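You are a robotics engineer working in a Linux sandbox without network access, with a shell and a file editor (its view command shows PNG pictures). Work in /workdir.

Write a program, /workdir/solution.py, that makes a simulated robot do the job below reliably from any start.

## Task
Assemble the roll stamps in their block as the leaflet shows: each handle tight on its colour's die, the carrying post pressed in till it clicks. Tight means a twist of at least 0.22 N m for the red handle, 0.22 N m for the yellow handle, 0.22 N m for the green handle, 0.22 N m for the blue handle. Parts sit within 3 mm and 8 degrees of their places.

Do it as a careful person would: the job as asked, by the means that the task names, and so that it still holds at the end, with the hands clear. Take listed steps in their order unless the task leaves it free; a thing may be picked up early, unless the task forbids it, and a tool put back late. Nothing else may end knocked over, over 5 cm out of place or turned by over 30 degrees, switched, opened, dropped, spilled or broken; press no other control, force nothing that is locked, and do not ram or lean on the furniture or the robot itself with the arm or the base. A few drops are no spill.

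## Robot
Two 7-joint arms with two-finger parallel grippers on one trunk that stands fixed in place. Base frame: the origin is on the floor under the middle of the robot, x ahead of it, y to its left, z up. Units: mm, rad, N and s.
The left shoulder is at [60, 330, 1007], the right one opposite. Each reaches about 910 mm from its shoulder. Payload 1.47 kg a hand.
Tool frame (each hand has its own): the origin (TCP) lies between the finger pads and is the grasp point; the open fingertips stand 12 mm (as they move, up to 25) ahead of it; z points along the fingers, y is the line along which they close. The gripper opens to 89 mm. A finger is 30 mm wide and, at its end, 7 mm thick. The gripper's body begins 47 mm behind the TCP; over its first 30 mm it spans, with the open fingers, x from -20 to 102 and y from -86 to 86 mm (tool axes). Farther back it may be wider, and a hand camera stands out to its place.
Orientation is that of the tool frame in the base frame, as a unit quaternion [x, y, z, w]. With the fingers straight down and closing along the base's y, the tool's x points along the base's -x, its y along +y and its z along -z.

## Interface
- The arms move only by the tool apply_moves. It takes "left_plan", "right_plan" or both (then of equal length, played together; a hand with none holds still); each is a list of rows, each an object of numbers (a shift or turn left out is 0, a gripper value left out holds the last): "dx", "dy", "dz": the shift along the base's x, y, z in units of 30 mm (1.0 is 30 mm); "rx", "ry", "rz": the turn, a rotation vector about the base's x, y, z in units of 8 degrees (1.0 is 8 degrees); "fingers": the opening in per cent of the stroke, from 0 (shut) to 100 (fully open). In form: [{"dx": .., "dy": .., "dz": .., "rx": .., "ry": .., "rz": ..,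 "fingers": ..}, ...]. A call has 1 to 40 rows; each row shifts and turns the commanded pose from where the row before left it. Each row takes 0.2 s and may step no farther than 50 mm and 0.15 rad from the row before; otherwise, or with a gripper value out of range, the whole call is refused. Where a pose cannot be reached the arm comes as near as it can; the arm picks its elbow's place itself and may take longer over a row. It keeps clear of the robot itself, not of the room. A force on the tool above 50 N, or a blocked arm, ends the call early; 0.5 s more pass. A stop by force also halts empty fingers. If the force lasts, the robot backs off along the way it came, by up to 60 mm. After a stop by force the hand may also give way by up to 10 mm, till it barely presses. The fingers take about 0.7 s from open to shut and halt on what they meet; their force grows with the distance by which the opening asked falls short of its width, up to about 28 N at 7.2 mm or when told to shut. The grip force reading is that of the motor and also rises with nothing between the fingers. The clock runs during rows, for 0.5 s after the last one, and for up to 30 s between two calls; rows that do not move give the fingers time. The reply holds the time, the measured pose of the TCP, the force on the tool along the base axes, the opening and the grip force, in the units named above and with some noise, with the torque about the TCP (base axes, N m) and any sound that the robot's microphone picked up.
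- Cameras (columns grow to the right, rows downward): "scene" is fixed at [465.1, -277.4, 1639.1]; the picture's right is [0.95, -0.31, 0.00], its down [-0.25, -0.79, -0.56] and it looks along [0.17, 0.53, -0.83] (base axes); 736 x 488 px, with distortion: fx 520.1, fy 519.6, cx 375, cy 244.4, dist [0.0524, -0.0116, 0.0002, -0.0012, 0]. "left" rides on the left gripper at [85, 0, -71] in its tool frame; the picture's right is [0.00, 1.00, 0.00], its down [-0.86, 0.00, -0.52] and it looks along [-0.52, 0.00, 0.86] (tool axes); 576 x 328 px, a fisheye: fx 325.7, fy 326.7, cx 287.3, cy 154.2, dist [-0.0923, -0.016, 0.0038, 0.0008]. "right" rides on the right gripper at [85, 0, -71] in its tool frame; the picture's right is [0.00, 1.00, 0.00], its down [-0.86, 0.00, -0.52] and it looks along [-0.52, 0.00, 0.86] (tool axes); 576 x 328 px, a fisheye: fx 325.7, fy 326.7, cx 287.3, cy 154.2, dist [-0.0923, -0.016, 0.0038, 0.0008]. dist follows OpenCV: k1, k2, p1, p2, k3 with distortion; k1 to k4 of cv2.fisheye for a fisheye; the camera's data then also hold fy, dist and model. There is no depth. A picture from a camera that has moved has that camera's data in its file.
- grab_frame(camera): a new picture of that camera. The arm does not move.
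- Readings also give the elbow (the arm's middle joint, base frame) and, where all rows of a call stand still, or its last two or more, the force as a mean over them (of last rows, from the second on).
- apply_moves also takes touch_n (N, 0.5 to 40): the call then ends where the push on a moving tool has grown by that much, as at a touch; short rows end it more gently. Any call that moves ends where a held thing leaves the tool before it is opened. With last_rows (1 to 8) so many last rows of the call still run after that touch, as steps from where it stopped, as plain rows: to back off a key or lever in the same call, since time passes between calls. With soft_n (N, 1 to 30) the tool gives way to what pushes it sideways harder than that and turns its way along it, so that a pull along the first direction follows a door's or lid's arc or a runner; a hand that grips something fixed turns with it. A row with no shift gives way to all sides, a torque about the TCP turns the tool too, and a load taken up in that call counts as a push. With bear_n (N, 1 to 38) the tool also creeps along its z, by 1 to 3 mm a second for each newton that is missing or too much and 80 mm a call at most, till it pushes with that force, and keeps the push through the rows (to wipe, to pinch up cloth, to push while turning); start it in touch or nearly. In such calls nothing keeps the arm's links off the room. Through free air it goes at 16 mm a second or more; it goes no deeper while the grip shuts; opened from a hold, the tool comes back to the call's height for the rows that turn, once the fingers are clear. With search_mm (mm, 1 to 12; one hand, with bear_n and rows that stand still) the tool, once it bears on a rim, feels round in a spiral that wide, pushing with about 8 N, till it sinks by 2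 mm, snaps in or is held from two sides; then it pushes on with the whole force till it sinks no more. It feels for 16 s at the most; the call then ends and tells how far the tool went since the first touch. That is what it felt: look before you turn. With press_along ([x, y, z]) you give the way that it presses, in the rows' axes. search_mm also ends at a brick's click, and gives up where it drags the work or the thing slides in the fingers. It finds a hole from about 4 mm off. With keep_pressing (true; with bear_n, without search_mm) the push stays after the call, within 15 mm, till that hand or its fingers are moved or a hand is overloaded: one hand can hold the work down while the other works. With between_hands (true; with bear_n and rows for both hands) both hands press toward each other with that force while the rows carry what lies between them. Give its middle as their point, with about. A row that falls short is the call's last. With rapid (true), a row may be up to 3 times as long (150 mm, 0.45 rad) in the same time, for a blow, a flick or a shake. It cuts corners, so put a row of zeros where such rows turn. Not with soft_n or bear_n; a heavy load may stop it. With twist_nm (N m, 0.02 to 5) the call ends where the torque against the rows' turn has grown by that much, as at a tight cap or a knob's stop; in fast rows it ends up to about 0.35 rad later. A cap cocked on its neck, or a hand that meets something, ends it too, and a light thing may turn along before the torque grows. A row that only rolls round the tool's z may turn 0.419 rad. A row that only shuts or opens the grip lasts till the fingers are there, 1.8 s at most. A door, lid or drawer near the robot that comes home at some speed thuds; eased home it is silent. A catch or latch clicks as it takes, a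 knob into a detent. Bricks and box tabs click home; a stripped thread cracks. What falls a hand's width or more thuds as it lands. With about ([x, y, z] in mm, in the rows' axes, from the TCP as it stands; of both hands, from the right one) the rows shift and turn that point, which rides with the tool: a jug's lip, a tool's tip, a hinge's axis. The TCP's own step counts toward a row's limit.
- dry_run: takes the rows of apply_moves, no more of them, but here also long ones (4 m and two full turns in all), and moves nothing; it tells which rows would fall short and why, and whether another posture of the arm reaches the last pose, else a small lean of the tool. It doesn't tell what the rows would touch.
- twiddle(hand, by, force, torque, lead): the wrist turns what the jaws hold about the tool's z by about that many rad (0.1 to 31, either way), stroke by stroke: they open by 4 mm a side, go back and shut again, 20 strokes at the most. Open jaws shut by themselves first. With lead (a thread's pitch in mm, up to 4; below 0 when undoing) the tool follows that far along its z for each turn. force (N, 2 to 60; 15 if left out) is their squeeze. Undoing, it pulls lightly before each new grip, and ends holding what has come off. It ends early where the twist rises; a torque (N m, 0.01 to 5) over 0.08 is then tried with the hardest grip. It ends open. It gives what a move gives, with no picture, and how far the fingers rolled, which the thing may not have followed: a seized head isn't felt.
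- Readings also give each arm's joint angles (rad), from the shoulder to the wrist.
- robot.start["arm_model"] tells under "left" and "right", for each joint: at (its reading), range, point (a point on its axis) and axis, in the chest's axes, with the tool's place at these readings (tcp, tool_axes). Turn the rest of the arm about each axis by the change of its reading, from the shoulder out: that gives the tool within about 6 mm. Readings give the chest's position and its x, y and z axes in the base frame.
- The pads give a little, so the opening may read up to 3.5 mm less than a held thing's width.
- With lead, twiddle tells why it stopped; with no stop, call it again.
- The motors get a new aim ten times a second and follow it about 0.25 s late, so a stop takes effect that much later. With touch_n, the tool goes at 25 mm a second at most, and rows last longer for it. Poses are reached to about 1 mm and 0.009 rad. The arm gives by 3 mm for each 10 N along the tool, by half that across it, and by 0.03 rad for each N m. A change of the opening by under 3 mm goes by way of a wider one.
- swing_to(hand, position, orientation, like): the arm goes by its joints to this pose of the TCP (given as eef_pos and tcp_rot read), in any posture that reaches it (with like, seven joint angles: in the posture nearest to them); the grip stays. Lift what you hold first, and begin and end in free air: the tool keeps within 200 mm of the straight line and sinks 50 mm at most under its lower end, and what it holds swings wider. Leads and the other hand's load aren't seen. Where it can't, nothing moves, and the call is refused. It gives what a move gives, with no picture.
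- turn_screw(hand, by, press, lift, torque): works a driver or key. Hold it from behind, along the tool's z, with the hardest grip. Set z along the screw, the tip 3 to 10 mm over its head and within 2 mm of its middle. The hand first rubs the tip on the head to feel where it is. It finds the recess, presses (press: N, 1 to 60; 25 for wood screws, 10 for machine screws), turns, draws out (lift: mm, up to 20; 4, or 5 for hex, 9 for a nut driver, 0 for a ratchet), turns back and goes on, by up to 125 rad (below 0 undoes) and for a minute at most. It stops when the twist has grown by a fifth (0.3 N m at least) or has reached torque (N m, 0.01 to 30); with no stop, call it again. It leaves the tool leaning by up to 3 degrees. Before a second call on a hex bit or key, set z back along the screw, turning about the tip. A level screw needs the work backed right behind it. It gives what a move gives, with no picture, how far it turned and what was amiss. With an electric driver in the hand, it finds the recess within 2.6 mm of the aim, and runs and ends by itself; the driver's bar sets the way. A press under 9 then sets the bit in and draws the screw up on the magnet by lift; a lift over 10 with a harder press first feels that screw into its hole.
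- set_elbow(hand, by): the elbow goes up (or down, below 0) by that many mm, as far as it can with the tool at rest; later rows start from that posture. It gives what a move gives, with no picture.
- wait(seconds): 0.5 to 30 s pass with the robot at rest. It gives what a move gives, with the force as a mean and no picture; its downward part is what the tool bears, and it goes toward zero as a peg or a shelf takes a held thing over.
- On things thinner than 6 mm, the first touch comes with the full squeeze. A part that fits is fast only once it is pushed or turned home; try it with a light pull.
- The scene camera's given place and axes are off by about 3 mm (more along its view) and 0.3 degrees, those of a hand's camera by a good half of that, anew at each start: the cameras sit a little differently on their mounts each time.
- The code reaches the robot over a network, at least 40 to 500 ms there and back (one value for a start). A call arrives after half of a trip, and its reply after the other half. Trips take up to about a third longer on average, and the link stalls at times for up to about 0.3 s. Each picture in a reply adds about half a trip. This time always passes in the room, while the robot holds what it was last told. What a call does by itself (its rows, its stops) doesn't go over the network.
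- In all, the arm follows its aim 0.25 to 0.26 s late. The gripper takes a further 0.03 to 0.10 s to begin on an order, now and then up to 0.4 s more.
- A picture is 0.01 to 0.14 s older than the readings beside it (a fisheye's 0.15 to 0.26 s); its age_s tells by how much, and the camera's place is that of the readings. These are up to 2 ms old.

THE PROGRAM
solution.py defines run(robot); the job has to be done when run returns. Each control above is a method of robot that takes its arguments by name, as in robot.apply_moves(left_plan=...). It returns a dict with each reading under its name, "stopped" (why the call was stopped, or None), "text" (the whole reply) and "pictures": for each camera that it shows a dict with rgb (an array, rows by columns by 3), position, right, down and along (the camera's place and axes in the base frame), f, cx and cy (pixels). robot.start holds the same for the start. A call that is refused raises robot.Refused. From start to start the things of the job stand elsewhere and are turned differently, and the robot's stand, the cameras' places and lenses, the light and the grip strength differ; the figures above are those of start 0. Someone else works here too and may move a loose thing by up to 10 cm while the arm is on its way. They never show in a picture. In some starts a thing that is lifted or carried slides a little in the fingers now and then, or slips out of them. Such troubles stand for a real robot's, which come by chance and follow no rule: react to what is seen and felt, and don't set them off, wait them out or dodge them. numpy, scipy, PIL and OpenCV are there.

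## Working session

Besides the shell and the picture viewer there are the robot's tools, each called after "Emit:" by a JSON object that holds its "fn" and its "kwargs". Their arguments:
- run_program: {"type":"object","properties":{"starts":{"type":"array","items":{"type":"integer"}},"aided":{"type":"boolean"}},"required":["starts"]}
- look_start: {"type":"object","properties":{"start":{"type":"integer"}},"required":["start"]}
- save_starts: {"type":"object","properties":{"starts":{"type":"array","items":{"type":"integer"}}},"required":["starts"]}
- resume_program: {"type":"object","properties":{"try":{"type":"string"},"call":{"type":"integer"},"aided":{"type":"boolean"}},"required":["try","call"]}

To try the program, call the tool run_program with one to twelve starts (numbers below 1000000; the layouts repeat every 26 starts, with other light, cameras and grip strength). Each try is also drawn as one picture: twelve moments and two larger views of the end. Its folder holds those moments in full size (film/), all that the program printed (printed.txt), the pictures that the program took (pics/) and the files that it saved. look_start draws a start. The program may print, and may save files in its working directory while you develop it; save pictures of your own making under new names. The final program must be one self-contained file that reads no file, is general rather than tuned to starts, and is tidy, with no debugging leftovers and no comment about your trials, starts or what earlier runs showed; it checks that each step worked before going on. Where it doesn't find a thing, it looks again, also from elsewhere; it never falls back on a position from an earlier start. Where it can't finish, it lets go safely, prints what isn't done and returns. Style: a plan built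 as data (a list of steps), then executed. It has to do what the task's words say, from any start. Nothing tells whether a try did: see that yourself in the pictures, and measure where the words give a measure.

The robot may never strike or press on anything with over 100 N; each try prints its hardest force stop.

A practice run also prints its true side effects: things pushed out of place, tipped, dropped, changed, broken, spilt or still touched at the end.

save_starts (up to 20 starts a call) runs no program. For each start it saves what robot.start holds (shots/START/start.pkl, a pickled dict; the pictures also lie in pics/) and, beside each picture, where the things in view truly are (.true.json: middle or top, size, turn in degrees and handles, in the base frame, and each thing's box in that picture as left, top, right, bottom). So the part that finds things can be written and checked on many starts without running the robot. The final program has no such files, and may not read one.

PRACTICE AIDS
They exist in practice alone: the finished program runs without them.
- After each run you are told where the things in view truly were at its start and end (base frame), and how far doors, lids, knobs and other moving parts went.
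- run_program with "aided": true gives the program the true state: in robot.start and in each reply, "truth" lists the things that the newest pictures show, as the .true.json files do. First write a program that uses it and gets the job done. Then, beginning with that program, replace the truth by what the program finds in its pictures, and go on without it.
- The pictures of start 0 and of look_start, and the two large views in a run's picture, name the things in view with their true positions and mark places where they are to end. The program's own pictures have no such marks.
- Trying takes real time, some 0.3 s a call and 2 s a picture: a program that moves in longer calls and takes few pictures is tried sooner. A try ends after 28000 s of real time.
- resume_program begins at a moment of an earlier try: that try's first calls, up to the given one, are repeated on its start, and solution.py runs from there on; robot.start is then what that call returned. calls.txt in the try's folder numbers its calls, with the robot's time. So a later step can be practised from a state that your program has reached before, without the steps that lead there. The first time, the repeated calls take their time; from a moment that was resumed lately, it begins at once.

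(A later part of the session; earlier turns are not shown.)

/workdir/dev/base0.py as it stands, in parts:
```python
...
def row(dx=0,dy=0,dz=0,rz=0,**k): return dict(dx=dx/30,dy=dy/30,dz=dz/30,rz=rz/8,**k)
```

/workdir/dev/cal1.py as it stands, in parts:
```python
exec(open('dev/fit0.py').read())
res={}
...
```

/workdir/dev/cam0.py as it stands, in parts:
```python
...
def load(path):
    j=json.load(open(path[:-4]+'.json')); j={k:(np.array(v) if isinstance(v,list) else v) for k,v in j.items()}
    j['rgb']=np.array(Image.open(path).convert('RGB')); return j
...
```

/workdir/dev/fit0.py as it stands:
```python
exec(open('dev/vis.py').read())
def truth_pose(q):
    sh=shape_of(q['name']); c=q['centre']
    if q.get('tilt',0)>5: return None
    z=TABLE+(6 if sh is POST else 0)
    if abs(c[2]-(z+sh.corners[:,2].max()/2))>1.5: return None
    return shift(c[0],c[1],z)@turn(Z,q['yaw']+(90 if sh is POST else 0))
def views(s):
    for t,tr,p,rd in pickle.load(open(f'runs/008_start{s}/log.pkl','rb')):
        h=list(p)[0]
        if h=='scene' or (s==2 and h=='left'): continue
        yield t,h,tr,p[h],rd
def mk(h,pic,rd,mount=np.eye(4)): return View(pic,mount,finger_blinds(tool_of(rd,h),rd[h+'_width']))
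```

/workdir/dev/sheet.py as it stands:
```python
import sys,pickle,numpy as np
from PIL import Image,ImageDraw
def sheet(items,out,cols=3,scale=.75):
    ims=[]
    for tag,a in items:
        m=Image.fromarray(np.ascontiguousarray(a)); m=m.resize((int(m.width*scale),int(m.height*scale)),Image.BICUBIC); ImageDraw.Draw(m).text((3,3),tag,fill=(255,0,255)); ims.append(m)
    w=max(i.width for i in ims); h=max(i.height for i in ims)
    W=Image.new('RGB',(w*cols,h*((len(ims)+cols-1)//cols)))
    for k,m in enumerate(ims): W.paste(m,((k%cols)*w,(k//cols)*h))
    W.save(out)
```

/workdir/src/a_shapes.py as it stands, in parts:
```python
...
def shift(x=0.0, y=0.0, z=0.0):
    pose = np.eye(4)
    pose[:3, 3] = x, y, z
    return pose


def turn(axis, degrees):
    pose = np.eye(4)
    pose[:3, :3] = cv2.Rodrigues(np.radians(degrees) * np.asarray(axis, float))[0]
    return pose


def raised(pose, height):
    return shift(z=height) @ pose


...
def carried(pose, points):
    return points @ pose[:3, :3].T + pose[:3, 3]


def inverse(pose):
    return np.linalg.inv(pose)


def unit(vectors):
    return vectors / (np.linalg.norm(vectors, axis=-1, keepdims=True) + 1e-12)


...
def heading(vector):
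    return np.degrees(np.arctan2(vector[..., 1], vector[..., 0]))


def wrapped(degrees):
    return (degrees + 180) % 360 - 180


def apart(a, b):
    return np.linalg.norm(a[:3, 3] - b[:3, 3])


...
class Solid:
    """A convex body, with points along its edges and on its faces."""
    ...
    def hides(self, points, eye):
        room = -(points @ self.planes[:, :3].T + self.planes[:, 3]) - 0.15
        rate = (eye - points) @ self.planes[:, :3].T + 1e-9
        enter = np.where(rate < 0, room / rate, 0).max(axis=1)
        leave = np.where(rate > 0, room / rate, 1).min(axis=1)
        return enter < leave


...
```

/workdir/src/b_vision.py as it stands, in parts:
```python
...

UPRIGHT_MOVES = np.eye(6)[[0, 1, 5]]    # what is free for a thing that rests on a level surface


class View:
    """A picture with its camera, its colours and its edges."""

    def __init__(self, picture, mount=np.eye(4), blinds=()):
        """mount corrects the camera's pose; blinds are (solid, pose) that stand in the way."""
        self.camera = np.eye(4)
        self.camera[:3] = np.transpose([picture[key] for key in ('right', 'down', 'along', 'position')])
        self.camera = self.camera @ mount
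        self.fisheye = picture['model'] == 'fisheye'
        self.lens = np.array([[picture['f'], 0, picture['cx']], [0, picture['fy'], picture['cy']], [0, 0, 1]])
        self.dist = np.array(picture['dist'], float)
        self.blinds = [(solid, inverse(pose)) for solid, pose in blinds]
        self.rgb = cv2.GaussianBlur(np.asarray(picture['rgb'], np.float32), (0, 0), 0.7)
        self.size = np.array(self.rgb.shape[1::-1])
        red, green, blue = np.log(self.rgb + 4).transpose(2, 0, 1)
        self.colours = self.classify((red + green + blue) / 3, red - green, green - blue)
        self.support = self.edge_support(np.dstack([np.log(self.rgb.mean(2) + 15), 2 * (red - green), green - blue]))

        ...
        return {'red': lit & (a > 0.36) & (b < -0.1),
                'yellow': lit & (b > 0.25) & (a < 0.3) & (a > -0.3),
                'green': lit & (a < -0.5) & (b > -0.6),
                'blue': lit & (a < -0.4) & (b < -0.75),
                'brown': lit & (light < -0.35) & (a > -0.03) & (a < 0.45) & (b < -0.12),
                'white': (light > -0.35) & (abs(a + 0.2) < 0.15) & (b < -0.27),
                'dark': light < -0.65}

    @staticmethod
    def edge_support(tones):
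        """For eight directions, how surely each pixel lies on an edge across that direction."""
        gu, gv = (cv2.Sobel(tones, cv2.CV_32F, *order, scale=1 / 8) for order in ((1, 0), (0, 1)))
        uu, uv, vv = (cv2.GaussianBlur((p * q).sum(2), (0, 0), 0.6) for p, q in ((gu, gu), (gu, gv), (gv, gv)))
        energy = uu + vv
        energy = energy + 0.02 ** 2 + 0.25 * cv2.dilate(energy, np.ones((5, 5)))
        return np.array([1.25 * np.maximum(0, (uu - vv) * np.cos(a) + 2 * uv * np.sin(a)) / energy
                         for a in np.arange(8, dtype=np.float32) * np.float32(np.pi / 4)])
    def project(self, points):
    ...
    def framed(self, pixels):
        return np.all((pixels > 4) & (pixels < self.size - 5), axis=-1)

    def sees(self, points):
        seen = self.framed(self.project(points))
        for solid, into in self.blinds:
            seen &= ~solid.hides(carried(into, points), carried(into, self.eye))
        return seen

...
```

View /tmp/a.png

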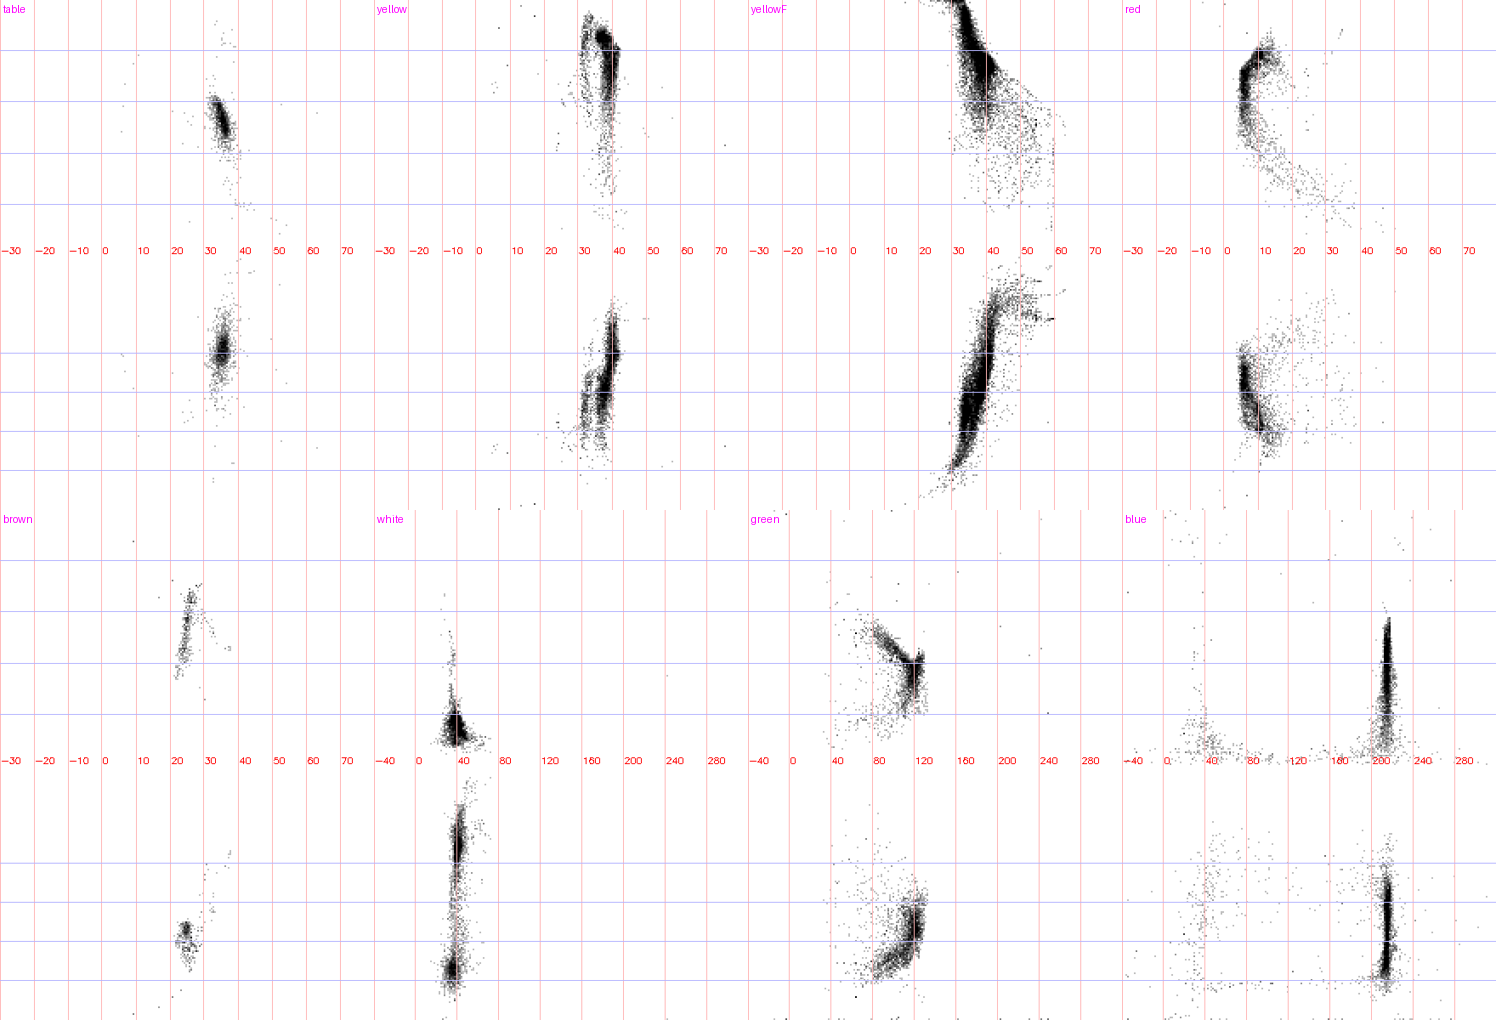

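```bash
cd /workdir
python3 - <<'E'
s=open('src/b_vision.py').read()
a=s.index("        red, green, blue = np.log(self.rgb + 4)"); b=s.index("    @staticmethod")
s=s[:a]+'''        self.colours = self.classify()
        red, green, blue = np.log(self.rgb + 6).transpose(2, 0, 1)
        self.support = self.edge_support(np.dstack([np.log(self.rgb.mean(2) + 15), 2 * (red - green), green - blue]))

    @property
    def eye(self):
        return self.camera[:3, 3]

    def classify(self):
        """Masks of the parts' colours, with the picture balanced on the wood of the table."""
        spots = self.project(box(np.arange(480, 1000, 6), np.arange(-300, 600, 6), [TABLE]))
        u, v = spots[self.framed(spots)].astype(int).T
        samples = self.rgb[v, u]
        wood = samples[(samples[:, 0] > 1.1 * samples[:, 1]) & (samples[:, 1] > 1.28 * samples[:, 2])]
        balance = WOOD / np.median(wood, axis=0) if len(wood) > 10 else 1 / 255
        hue, saturation, value = cv2.split(cv2.cvtColor((self.rgb * balance).astype(np.float32), cv2.COLOR_RGB2HSV))
        tinted = (saturation > 0.2) & (value > 0.09)
        return {'red': tinted & ((hue < 17) | (hue > 340)) & (saturation > 0.3),
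                'brown': tinted & (hue > 17) & (hue < 29) & (value < 0.62) & (saturation > 0.3),
                'yellow': tinted & (hue > 27) & (hue < 65) & (saturation + 0.03 * (hue - 35) > 0.65),
                'green': tinted & (hue > 70) & (hue < 160),
                'blue': (saturation > 0.1) & (value > 0.09) & (hue > 185) & (hue < 245),
                'white': (saturation < 0.27) & (value > 0.5),
                'dark': (saturation < 0.35) & (value < 0.47)}

'''+s[b:]
s=s.replace("""level surface


class View""","""level surface
WOOD = np.array([0.8, 0.63, 0.38])


class View""")
s=s.replace('''        self.blinds = [(solid, inverse(pose)) for solid, pose in blinds]
''','''        self.blinds = list(blinds)
''').replace('''        for solid, into in self.blinds:
            seen &= ~solid.hides(carried(into, points), carried(into, self.eye))
''','''        for solid, pose in self.blinds:
            seen &= ~solid.hides((points - pose[:3, 3]) @ pose[:3, :3], (self.eye - pose[:3, 3]) @ pose[:3, :3])
''')
open('src/b_vision.py','w').write(s)
E
cat > src/c_hand.py <<'E'
# ---------------------------------------------------------------- the hand

STROKE = 89.0
PAD_LENGTH, PAD_HALF_WIDTH = 34.0, 15.0
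SHOULDERS = {'left': np.array([60, 330, 1007.0]), 'right': np.array([60, -330, 1007.0])}
ARM_LENGTH, WRIST_BEHIND, WRIST_ASIDE, ARM_RADIUS = 648.9, 247.0, 76.0, 62.0
EASY_POSTURE = [0, 0.3, 0, 1.6, 0, 1.3, 0]
CAMERA, CAMERA_TILT = np.array([85, 0, -71.0]), 31.0


def pointing(yaw, lean):
    """The tool with its camera towards yaw and its fingers leaning from straight down that way."""
    return turn(Z, yaw) @ turn(Y, -lean) @ turn(X, 180)


def yaw_of(tools):
    return heading(tools[..., :3, 1]) + 90


def fingertip(opening):
    """How far the fingertips stand ahead of the TCP."""
    return np.sqrt(55 ** 2 - (35.47 - (STROKE - opening) / 2) ** 2) - 30.04


def gripper_boxes(*openings):
    """Low and high corners (tool frame) of boxes that hold the hand at all these openings."""
    inner, outer = min(openings) / 2, max(openings) / 2
    front, back = max(map(fingertip, openings)), min(map(fingertip, openings))
    boxes = [((-31, -53, -150), (31, 53, -47)), ((30, -15, -125), (110, 15, -62)),
             ((-56, -17, -130), (-30, 17, -72)), ((-40, -40, -230), (40, 40, -150))]
    for thickness, near, far in [(7.5, 0, 20), (17, 18, 50), (32, 49, 66), (48, 65, 100)]:
        for low, high in [(inner, outer + thickness), (-outer - thickness, -inner)]:
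            boxes.append(((-PAD_HALF_WIDTH, low, back - far), (PAD_HALF_WIDTH, high, front - near)))
    return np.array(boxes, float)


def gripper_points(*openings):
    """Points on the surface of the hand, close together near the fingertips."""
    points = []
    for low, high in gripper_boxes(*openings):
        spacing = 8 if high[2] > -20 else 17
        grid = box(*(np.linspace(a, b, 1 + int(np.ceil((b - a) / spacing))) for a, b in zip(low, high)))
        points.append(grid[(np.isclose(grid, low) | np.isclose(grid, high)).any(1)])
    return np.vstack(points)


def finger_blinds(tool, opening):
    """What the fingers hide from the hand's own camera."""
    return [(Solid(box(*np.transpose([low - 1.2, high + 1.2])), spacing=100), tool)
            for low, high in gripper_boxes(opening)[4:10]]


def wrists(side, tools):
    axis = tools[..., :3, 2]
    back = tools[..., :3, 3] - WRIST_BEHIND * axis
    inward = SHOULDERS[side] - back
    return back + WRIST_ASIDE * unit(inward - axis * (inward * axis).sum(-1, keepdims=True))


def spare_reach(side, tools):
    return ARM_LENGTH - np.linalg.norm(wrists(side, tools) - SHOULDERS[side], axis=-1)


def wrist_turn(side, tools):
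    """How far the tool is turned from having its camera straight away from the shoulder."""
    return wrapped(yaw_of(tools) - heading(tools[..., :3, 3] - SHOULDERS[side]))


def forearm_points(side, tools):
    """Points on the underside of the wrist and forearm."""
    wrist = wrists(side, tools)[:, None]
    under = ARM_RADIUS * np.array([-Z, *(0.7 * (side_ - Z) for side_ in (X, -X, Y, -Y))])
    return np.hstack([wrist + share * (SHOULDERS[side] - wrist) + under for share in (0, 0.08, 0.16, 0.24, 0.32)])


def between(side, start, end, step, step_degrees=8.0):
    """Poses from start to end; the wrist turns the way that keeps it off its joint's stop."""
    radial = [heading(tool[:3, 3] - SHOULDERS[side]) for tool in (start, end)]
    yaw = radial[1] + wrist_turn(side, end) - radial[0] - wrist_turn(side, start)
    rest = np.degrees(Rotation.from_matrix((turn(Z, -yaw) @ end)[:3, :3] @ start[:3, :3].T).as_rotvec())
    count = max(1, int(np.ceil(max(apart(start, end) / step, np.hypot(yaw, np.linalg.norm(rest)) / step_degrees))))
    poses = []
    for share in np.arange(1, count + 1) / count:
        pose = turn(Z, share * yaw) @ turn(rest, share) @ start
        pose[:3, 3] = start[:3, 3] + share * (end[:3, 3] - start[:3, 3])
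        poses.append(pose)
    return poses


class Trouble(Exception):
    """Something went otherwise than planned; the step can be tried again."""


class Hand:
    """One arm: where it was told to be (aim), where it is (tool) and what it holds."""

    def __init__(self, robot, side):
        self.robot, self.side = robot, side
        self.mount = np.eye(4)
        self.part = self.hold = None    # the part in the fingers, and its pose in the tool frame
        self.read(robot.start)
        self.aim = self.tool

    def read(self, reply):
        self.reply = reply
        self.tool = shift(*reply[f'{self.side}_eef_pos'])
        self.tool[:3, :3] = Rotation.from_quat(reply[f'{self.side}_tcp_rot']).as_matrix()
        self.width = reply[f'{self.side}_width']
        self.force = np.array(reply[f'{self.side}_contact_force'])
        self.torque = np.array(reply[f'{self.side}_ft_torque'])

    def rows(self, poses, opening=None):
        rows = []
        for last, pose in zip([self.aim, *poses], poses):
            spin = np.degrees(Rotation.from_matrix(pose[:3, :3] @ last[:3, :3].T).as_rotvec())
            values = [*(pose - last)[:3, 3] / 30, *spin / 8]
            rows.append(dict(zip(('dx', 'dy', 'dz', 'rx', 'ry', 'rz'), map(float, values))))
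            if opening is not None:
                rows[-1]['fingers'] = float(min(100, 100 * opening / STROKE))
        return {f'{self.side}_plan': rows}

    def follow(self, poses, opening=None, **options):
        """Moves through the poses, one a row. Returns why the move ended early, if it did."""
        for first in range(0, len(poses), 40):
            batch = poses[first:first + 40]
            self.read(self.robot.apply_moves(**self.rows(batch, opening), **options))
            stopped = self.reply['stopped']
            self.aim = self.tool if stopped or 'bear_n' in options else batch[-1]
            if stopped and 'left the tool' in stopped:
                self.part = None
                raise Trouble('the part slipped out of the fingers')
            if stopped and not options:
                raise Trouble(f'the {self.side} arm was stopped')
            if stopped:
                return stopped
        if apart(self.tool, self.aim) > 8:
            raise Trouble(f'the {self.side} arm fell short')
        return None

    def go(self, goal, step=30, opening=None, **options):
        return self.follow(between(self.side, self.aim, goal, step) + [goal], opening, **options)

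    def lower(self, goal, touch):
        """Goes slowly down to the goal, or till the tool touches. Returns the height that is left."""
        self.follow(between(self.side, self.aim, goal, 2), touch_n=touch)
        return self.tool[2, 3] - goal[2, 3]

    def set_fingers(self, opening):
        self.follow([self.aim], opening)

    def swing(self, goal):
        self.read(self.robot.swing_to(hand=self.side, position=goal[:3, 3].tolist(), like=EASY_POSTURE,
                                      orientation=Rotation.from_matrix(goal[:3, :3]).as_quat().tolist()))
        self.aim = goal

    def look(self, blinds=()):
        picture = self.robot.grab_frame(camera=self.side)['pictures'][self.side]
        return View(picture, self.mount, [*finger_blinds(self.tool, self.width), *blinds])


E
cat > src/d_plan.py <<'E'
# ---------------------------------------------------------------- parts, grasps and room to move

HOVER = 60.0        # from this far above its grasp a part is looked at
SPARE_OPENING = 16.0


@dataclass
class Faces:
    """Two opposite faces by which a part can be held."""
    yaw: float          # the fingers close along the part's y, turned by this
    width: float
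    low: float          # the heights between which the pads may bear
    high: float
    offset: float = 0.0


@dataclass(eq=False)
class Part:
    name: str
    shape: Shape
    faces: list
    seat: np.ndarray    # where it belongs, in the block's frame
    depth: float        # how far it sinks from the mouth of its seat
    tilts: tuple        # the ways it can come to rest, as turns about its y
    pose: np.ndarray = None
    seated: bool = False
    barred: set = field(default_factory=set)    # grasps that didn't work from where it lies

    def resting(self, x, y, floor, yaw=0.0, tilt=0.0):
        pose = turn(Z, yaw) @ turn(Y, tilt)
        middle = carried(pose, self.shape.middle)
        return shift(x - middle[0], y - middle[1], floor - carried(pose, self.shape.corners)[:, 2].min()) @ pose

    def alike(self):
        """The turns about its axis that leave the part looking the same."""
        return np.array([turn(Z, yaw) for yaw in np.arange(0, 360, 360 / (self.shape.symmetry or 24))])

    def aligned(self, pose, like):
        """The same placing as pose, turned about the part's axis to come nearest to like."""
        relative = pose[:3, :3].T @ like[:3, :3]
        yaw = np.degrees(np.arctan2(relative[1, 0] - relative[0, 1], relative[0, 0] + relative[1, 1]))
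        pitch = 360 / self.shape.symmetry if self.shape.symmetry else 1e-6
        return pose @ turn(Z, pitch * round(yaw / pitch))


def make_parts():
    parts = []
    for colour, (x, sides, radius) in POCKETS.items():
        flat = radius * np.cos(np.pi / sides)
        far = radius if sides % 2 else flat
        faces = [Faces(yaw, flat + far, 13, DIE_TOP, (far - flat) / 2) for yaw in ((0, 180) if sides % 2 else (0,))]
        top = POCKET_FLOOR + DIE_TOP
        parts += [Part(f'{colour} die', DIES[colour], faces, shift(x, 0, POCKET_FLOOR), 12, (0, 90, 137)),
                  Part(f'{colour} ferrule', FERRULE, [Faces(0, 25, 1, FERRULE_TOP)], shift(x, 0, top), 19, (0, 90)),
                  Part(f'{colour} handle', HANDLES[colour], [Faces(0, 34, 42, 52)], shift(x, 0, top + 15), 4, (0, 84))]
    bar = [Faces(0, 54, 111, 123), Faces(90, 16, 111, 123)]
    return parts + [Part('post', POST, bar, shift(0, 0, POCKET_FLOOR) @ turn(Z, 90), 12, (0, 89))]


@dataclass(eq=False)
class Grasp:
    key: tuple
    tool: np.ndarray    # the tool's pose in the part's frame
    width: float
    cost: float

    @property
    def opening(self):
        return min(STROKE, self.width + SPARE_OPENING)


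def grasps_of(part):
    grasps = []
    for faces, lean, depth, aside in product(part.faces, range(-120, 121, 10), (3, 5, 7, 10, 14, 19), (0, 8)):
        tool = (shift(0, faces.offset, (faces.low + faces.high) / 2) @ pointing(faces.yaw, lean)
                @ shift(aside * np.sign(lean), 0, depth - fingertip(faces.width)))
        x, _, z = carried(inverse(tool), box([0], [0], np.linspace(faces.low, faces.high, 20))).T
        behind = fingertip(faces.width) - z
        overlap = (faces.high - faces.low) * np.mean((abs(x) < PAD_HALF_WIDTH) & (behind > 0) & (behind < PAD_LENGTH))
        body = gripper_boxes(faces.width)[:3]
        skin = carried(inverse(tool), part.shape.skin)[:, None]
        if overlap > 4.5 and (lean or not aside) and not np.all((skin > body[:, 0] - 4) & (skin < body[:, 1] + 4), 2).any():
            cost = 0.5 * max(0, 10 - overlap) + 0.04 * aside + 0.05 * abs(depth - 12) + (lean / 60) ** 2
            grasps.append(Grasp((faces.yaw, lean, depth, aside), tool, faces.width, cost))
    return grasps


class Room:
    """The height of everything on the table, for keeping the hands clear of it."""

    CELL, CORNER, SIZE = 2.0, np.array([300, -500]), (500, 650)

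    def __init__(self, solids):
        heights = np.full(self.SIZE, TABLE, np.float32)
        for solid, pose in solids:
            corners = self.cells(carried(pose, solid.corners))
            (i, j), (k, m) = corners.min(0), corners.max(0) + 1
            cells = box(range(i, k), range(j, m), [0])[:, :2] * self.CELL + self.CORNER
            normals = solid.planes[:, :3] @ pose[:3, :3].T
            rise = normals[:, 2] + 1e-9
            levels = (normals @ pose[:3, 3] - solid.planes[:, 3] - cells @ normals[:, :2].T) / rise
            top, bottom = levels[:, rise > 0].min(1), levels[:, rise < 0].max(1)
            heights[i:k, j:m] = np.maximum(heights[i:k, j:m], np.where(top > bottom, top, 0).reshape(k - i, m - j))
        self.tight, self.easy, self.wide = (
            cv2.dilate(heights, cv2.getStructuringElement(cv2.MORPH_ELLIPSE, (size, size))) for size in (5, 9, 17))

    def cells(self, points):
        return np.rint((points[..., :2] - self.CORNER) / self.CELL).astype(int).clip(0, np.array(self.SIZE) - 1)

    def clearances(self, side, tools, points, *maps):
        """How high above each map the arm and these points of the tool stay, for each pose."""
        points = np.hstack([points @ tools[:, :3, :3].transpose(0, 2, 1) + tools[:, None, :3, 3], forearm_points(side, tools)])
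        cells = self.cells(points)
        return [(points[..., 2] - heights[cells[..., 0], cells[..., 1]]).min(1) for heights in maps]

    def costs(self, side, tools, openings, rise=HOVER, least=1.5):
        """How awkward each pose of the tool is; infinite where it is out of reach or hits something."""
        spare = np.minimum(spare_reach(side, tools), spare_reach(side, raised(tools, rise)))
        wrist, lean = abs(wrist_turn(side, tools)), np.degrees(np.arccos(-tools[:, 2, 2].clip(-1, 1)))
        costs = 25 / np.maximum(spare, 1) + (wrist / 120) ** 2 + (lean / 45) ** 2 + 12 * abs(tools[:, 2, 1])
        costs[(spare < 3) | (wrist > 160) | (lean > 80) | (abs(tools[:, 2, 1]) > 0.55)] = np.inf
        possible = np.isfinite(costs)
        if possible.any():
            tight, easy = self.clearances(side, tools[possible], gripper_points(*openings), self.tight, self.easy)
            costs[possible] += np.where(tight < least, np.inf, 1.5 * (easy < least) + 0.3 * (tight < least + 1))
        return costs


def options(room, part, pose, grasps):
    """For each hand and grasp: the cost of holding the part at this pose, and the best tool pose."""
    costs, tools = [], []
    for side in SHOULDERS:
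        poses = pose @ part.alike() @ np.array([grasp.tool for grasp in grasps])[:, None]
        table = np.empty(poses.shape[:2])
        for openings in {(grasp.width, grasp.opening) for grasp in grasps}:
            which = np.array([grasp.width == openings[0] for grasp in grasps])
            table[which] = room.costs(side, poses[which].reshape(-1, 4, 4), openings).reshape(which.sum(), -1)
        costs += [table.min(1) + [grasp.cost / 2 for grasp in grasps]]
        tools += [poses[np.arange(len(grasps)), table.argmin(1)]]
    return np.concatenate(costs), np.concatenate(tools)


def free_spots(room, part, count):
    """Places in front of the robot where the part can be put down, the roomiest first."""
    gaps = cv2.distanceTransform((room.tight == TABLE).astype(np.uint8), cv2.DIST_L2, 5) * room.CELL
    spots = box(np.arange(570, 700, 10), np.arange(-190, 520, 10), [TABLE])
    gap = np.minimum(gaps[tuple(room.cells(spots).T)], 75) - 0.02 * abs(spots[:, 0] - 610)
    chosen = []
    for index in np.argsort(-gap):
        if gap[index] > 36 and all(np.linalg.norm(spots[index] - other) > 70 for other in chosen):
            chosen.append(spots[index])
    return sorted(chosen, key=lambda spot: abs(spot[1] - 0.6 * part.pose[1, 3]))[:count]


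@dataclass
class Transfer:
    side: str
    grasp: Grasp
    pick: np.ndarray        # the tool's pose at the part
    place: np.ndarray       # the part's pose where it is let go
    final: bool


def plan_transfer(room, part, seat):
    """The first move on the easiest way to the seat, which may lead over a rest on the table."""
    grasps, places = grasps_of(part), [part.pose, seat]
    choices = list(product(SHOULDERS, grasps))
    found = [options(room, part, place, grasps) for place in places]
    found[0][0][[(side, *grasp.key[:2]) in part.barred for side, grasp in choices]] = np.inf
    detours = [[], [(0, 0)], [(part.tilts[1], yaw) for yaw in range(0, 360, 45)]]
    for detour, count, enough in zip(detours, (0, 5, 2), (10, np.inf, np.inf)):
        for spot, (tilt, yaw) in product(free_spots(room, part, count), detour):
            places.append(part.resting(*spot, yaw, tilt))
            found.append(options(room, part, places[-1], grasps))
        costs = np.array([cost for cost, _ in found])
        totals, previous = dijkstra((costs[:, None] + costs).min(2) + 4, indices=1, return_predecessors=True)
        if totals[0] < enough:
            following = previous[0]
            best = (costs[0] + costs[following]).argmin()
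            side, grasp = choices[best]
            return Transfer(side, grasp, found[0][1][best], found[following][1][best] @ inverse(grasp.tool), following == 1)
    raise Trouble(f'no way was found to bring the {part.name} to its seat')


E
cat > /tmp/a.py <<'E'
exec(open('dev/fit0.py').read())
for s in (0,2,4,9,12,25,13,7):
    th={}
    L=[]
    for f in glob.glob(f'shots/{s}/pics/*.true.json'):
        for t in json.load(open(f))['things']:
            if 'centre' in t and t not in L: L.append(t)
    parts=make_parts(); P={p.name:p for p in parts}; fe=[t for t in L if t['name']=='ferrule']
    B=truth_pose([t for t in L if 'block' in t['name']][0])
    for p in parts:
        if 'ferrule' in p.name: p.pose=truth_pose(fe.pop()) if fe else None
        else:
            c=[t for t in L if t['name'].endswith(p.name.split()[-1]) and (p.name=='post' or t['name'].startswith(p.name.split()[0]))]
            p.pose=truth_pose(c[0]) if c else None
    out=[]; t0=time.time()
    for p in sorted(parts,key=lambda p:['die','ferrule','handle','post'].index(p.name.split()[-1])):
        if p.pose is None: continue
        d=''
        for k in range(3):
            room=Room([(so,q.pose) for q in parts if q is not p and q.pose is not None for so in q.shape.solids]+[(BLOCK.solids[0],B)])
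            try: T=plan_transfer(room,p,B@p.seat)
            except Trouble: d+='NONE'; break
            d+=f"{T.side[0]}{T.grasp.key[1]},{T.grasp.key[2]},{T.grasp.key[3]}"+('' if T.final else '>'); p.pose=T.place
            if T.final: break
        out.append(p.name[0]+p.name.split()[-1][0]+':'+d); p.pose=B@p.seat
    print(s,round(time.time()-t0),' '.join(out))
E
time python3 /tmp/a.py
```

```text
0 18 rd:l0,5,0 yd:l0,5,0 gd:l30,7,0>l0,5,0 bd:l10,3,8 rf:l0,3,0 yf:l0,3,0 gf:l0,3,0 bf:NONE rh:l40,10,0 yh:l10,14,0 gh:l10,14,0 bh:l20,10,0 pp:l60,3,0
2 24 rd:l0,5,0 yd:l0,5,0 gd:l20,10,0>l10,3,8 bd:l10,3,8 rf:l0,3,0 yf:l0,3,0 gf:NONE bf:NONE rh:l30,10,0 yh:l10,14,0 gh:l30,10,0 bh:l20,10,0 pp:l60,3,0
4 11 rd:l0,5,0 yd:l0,5,0 gd:l30,7,0>l0,5,0 bd:l0,5,0 rf:l0,3,0 yf:l0,3,0 gf:l0,3,0 bf:l0,3,0 rh:l30,10,0 yh:l10,14,0 gh:l40,10,0 bh:l10,14,0 pp:r30,10,0>l10,14,0
9 10 rd:l10,3,8 yd:l0,5,0 gd:l40,7,0>l0,5,0 bd:l0,5,0 rf:l0,3,0 yf:l0,3,0 gf:l0,3,0 bf:l0,3,0 rh:l30,10,0 yh:l10,14,0 gh:l20,10,0 bh:l10,14,0 pp:r20,10,0>l10,14,0
12 13 rd:l0,5,0 yd:l0,5,0 gd:l30,7,0>l0,5,0 bd:l0,5,0 rf:l0,3,0 yf:l0,3,0 gf:l0,3,0 bf:l0,3,0 rh:l40,10,0 yh:l10,14,0 gh:l10,14,0 bh:r20,10,0 pp:r40,10,0>l10,14,0
25 19 rd:l0,5,0 yd:l0,5,0 gd:l40,7,0>l10,3,8 bd:l10,3,8 rf:l0,3,0 yf:l0,3,0 gf:l0,3,0 bf:NONE rh:l40,10,0 yh:l20,10,0 gh:l10,14,0 bh:l20,10,0 pp:r50,10,0>l10,14,0
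13 21 rd:l0,5,0 yd:l0,5,0 gd:l0,5,0 bd:l10,3,8 rf:l0,3,0 yf:l0,3,0 gf:l0,3,0 bf:NONE rh:r20,10,0>l10,14,0 yh:l10,14,0 gh:l20,10,0 bh:r30,10,0 pp:r60,3,0
7 43 rd:l10,3,8 yd:l10,3,8 gd:l10,3,8 bd:l10,3,8 rf:NONE yf:NONE gf:NONE bf:NONE rh:l30,10,0 yh:l20,10,0 gh:l20,10,0 bh:l20,10,0 pp:l60,3,0
real	2m42.182s
user	2m11.287s
sys	0m19.593s
```

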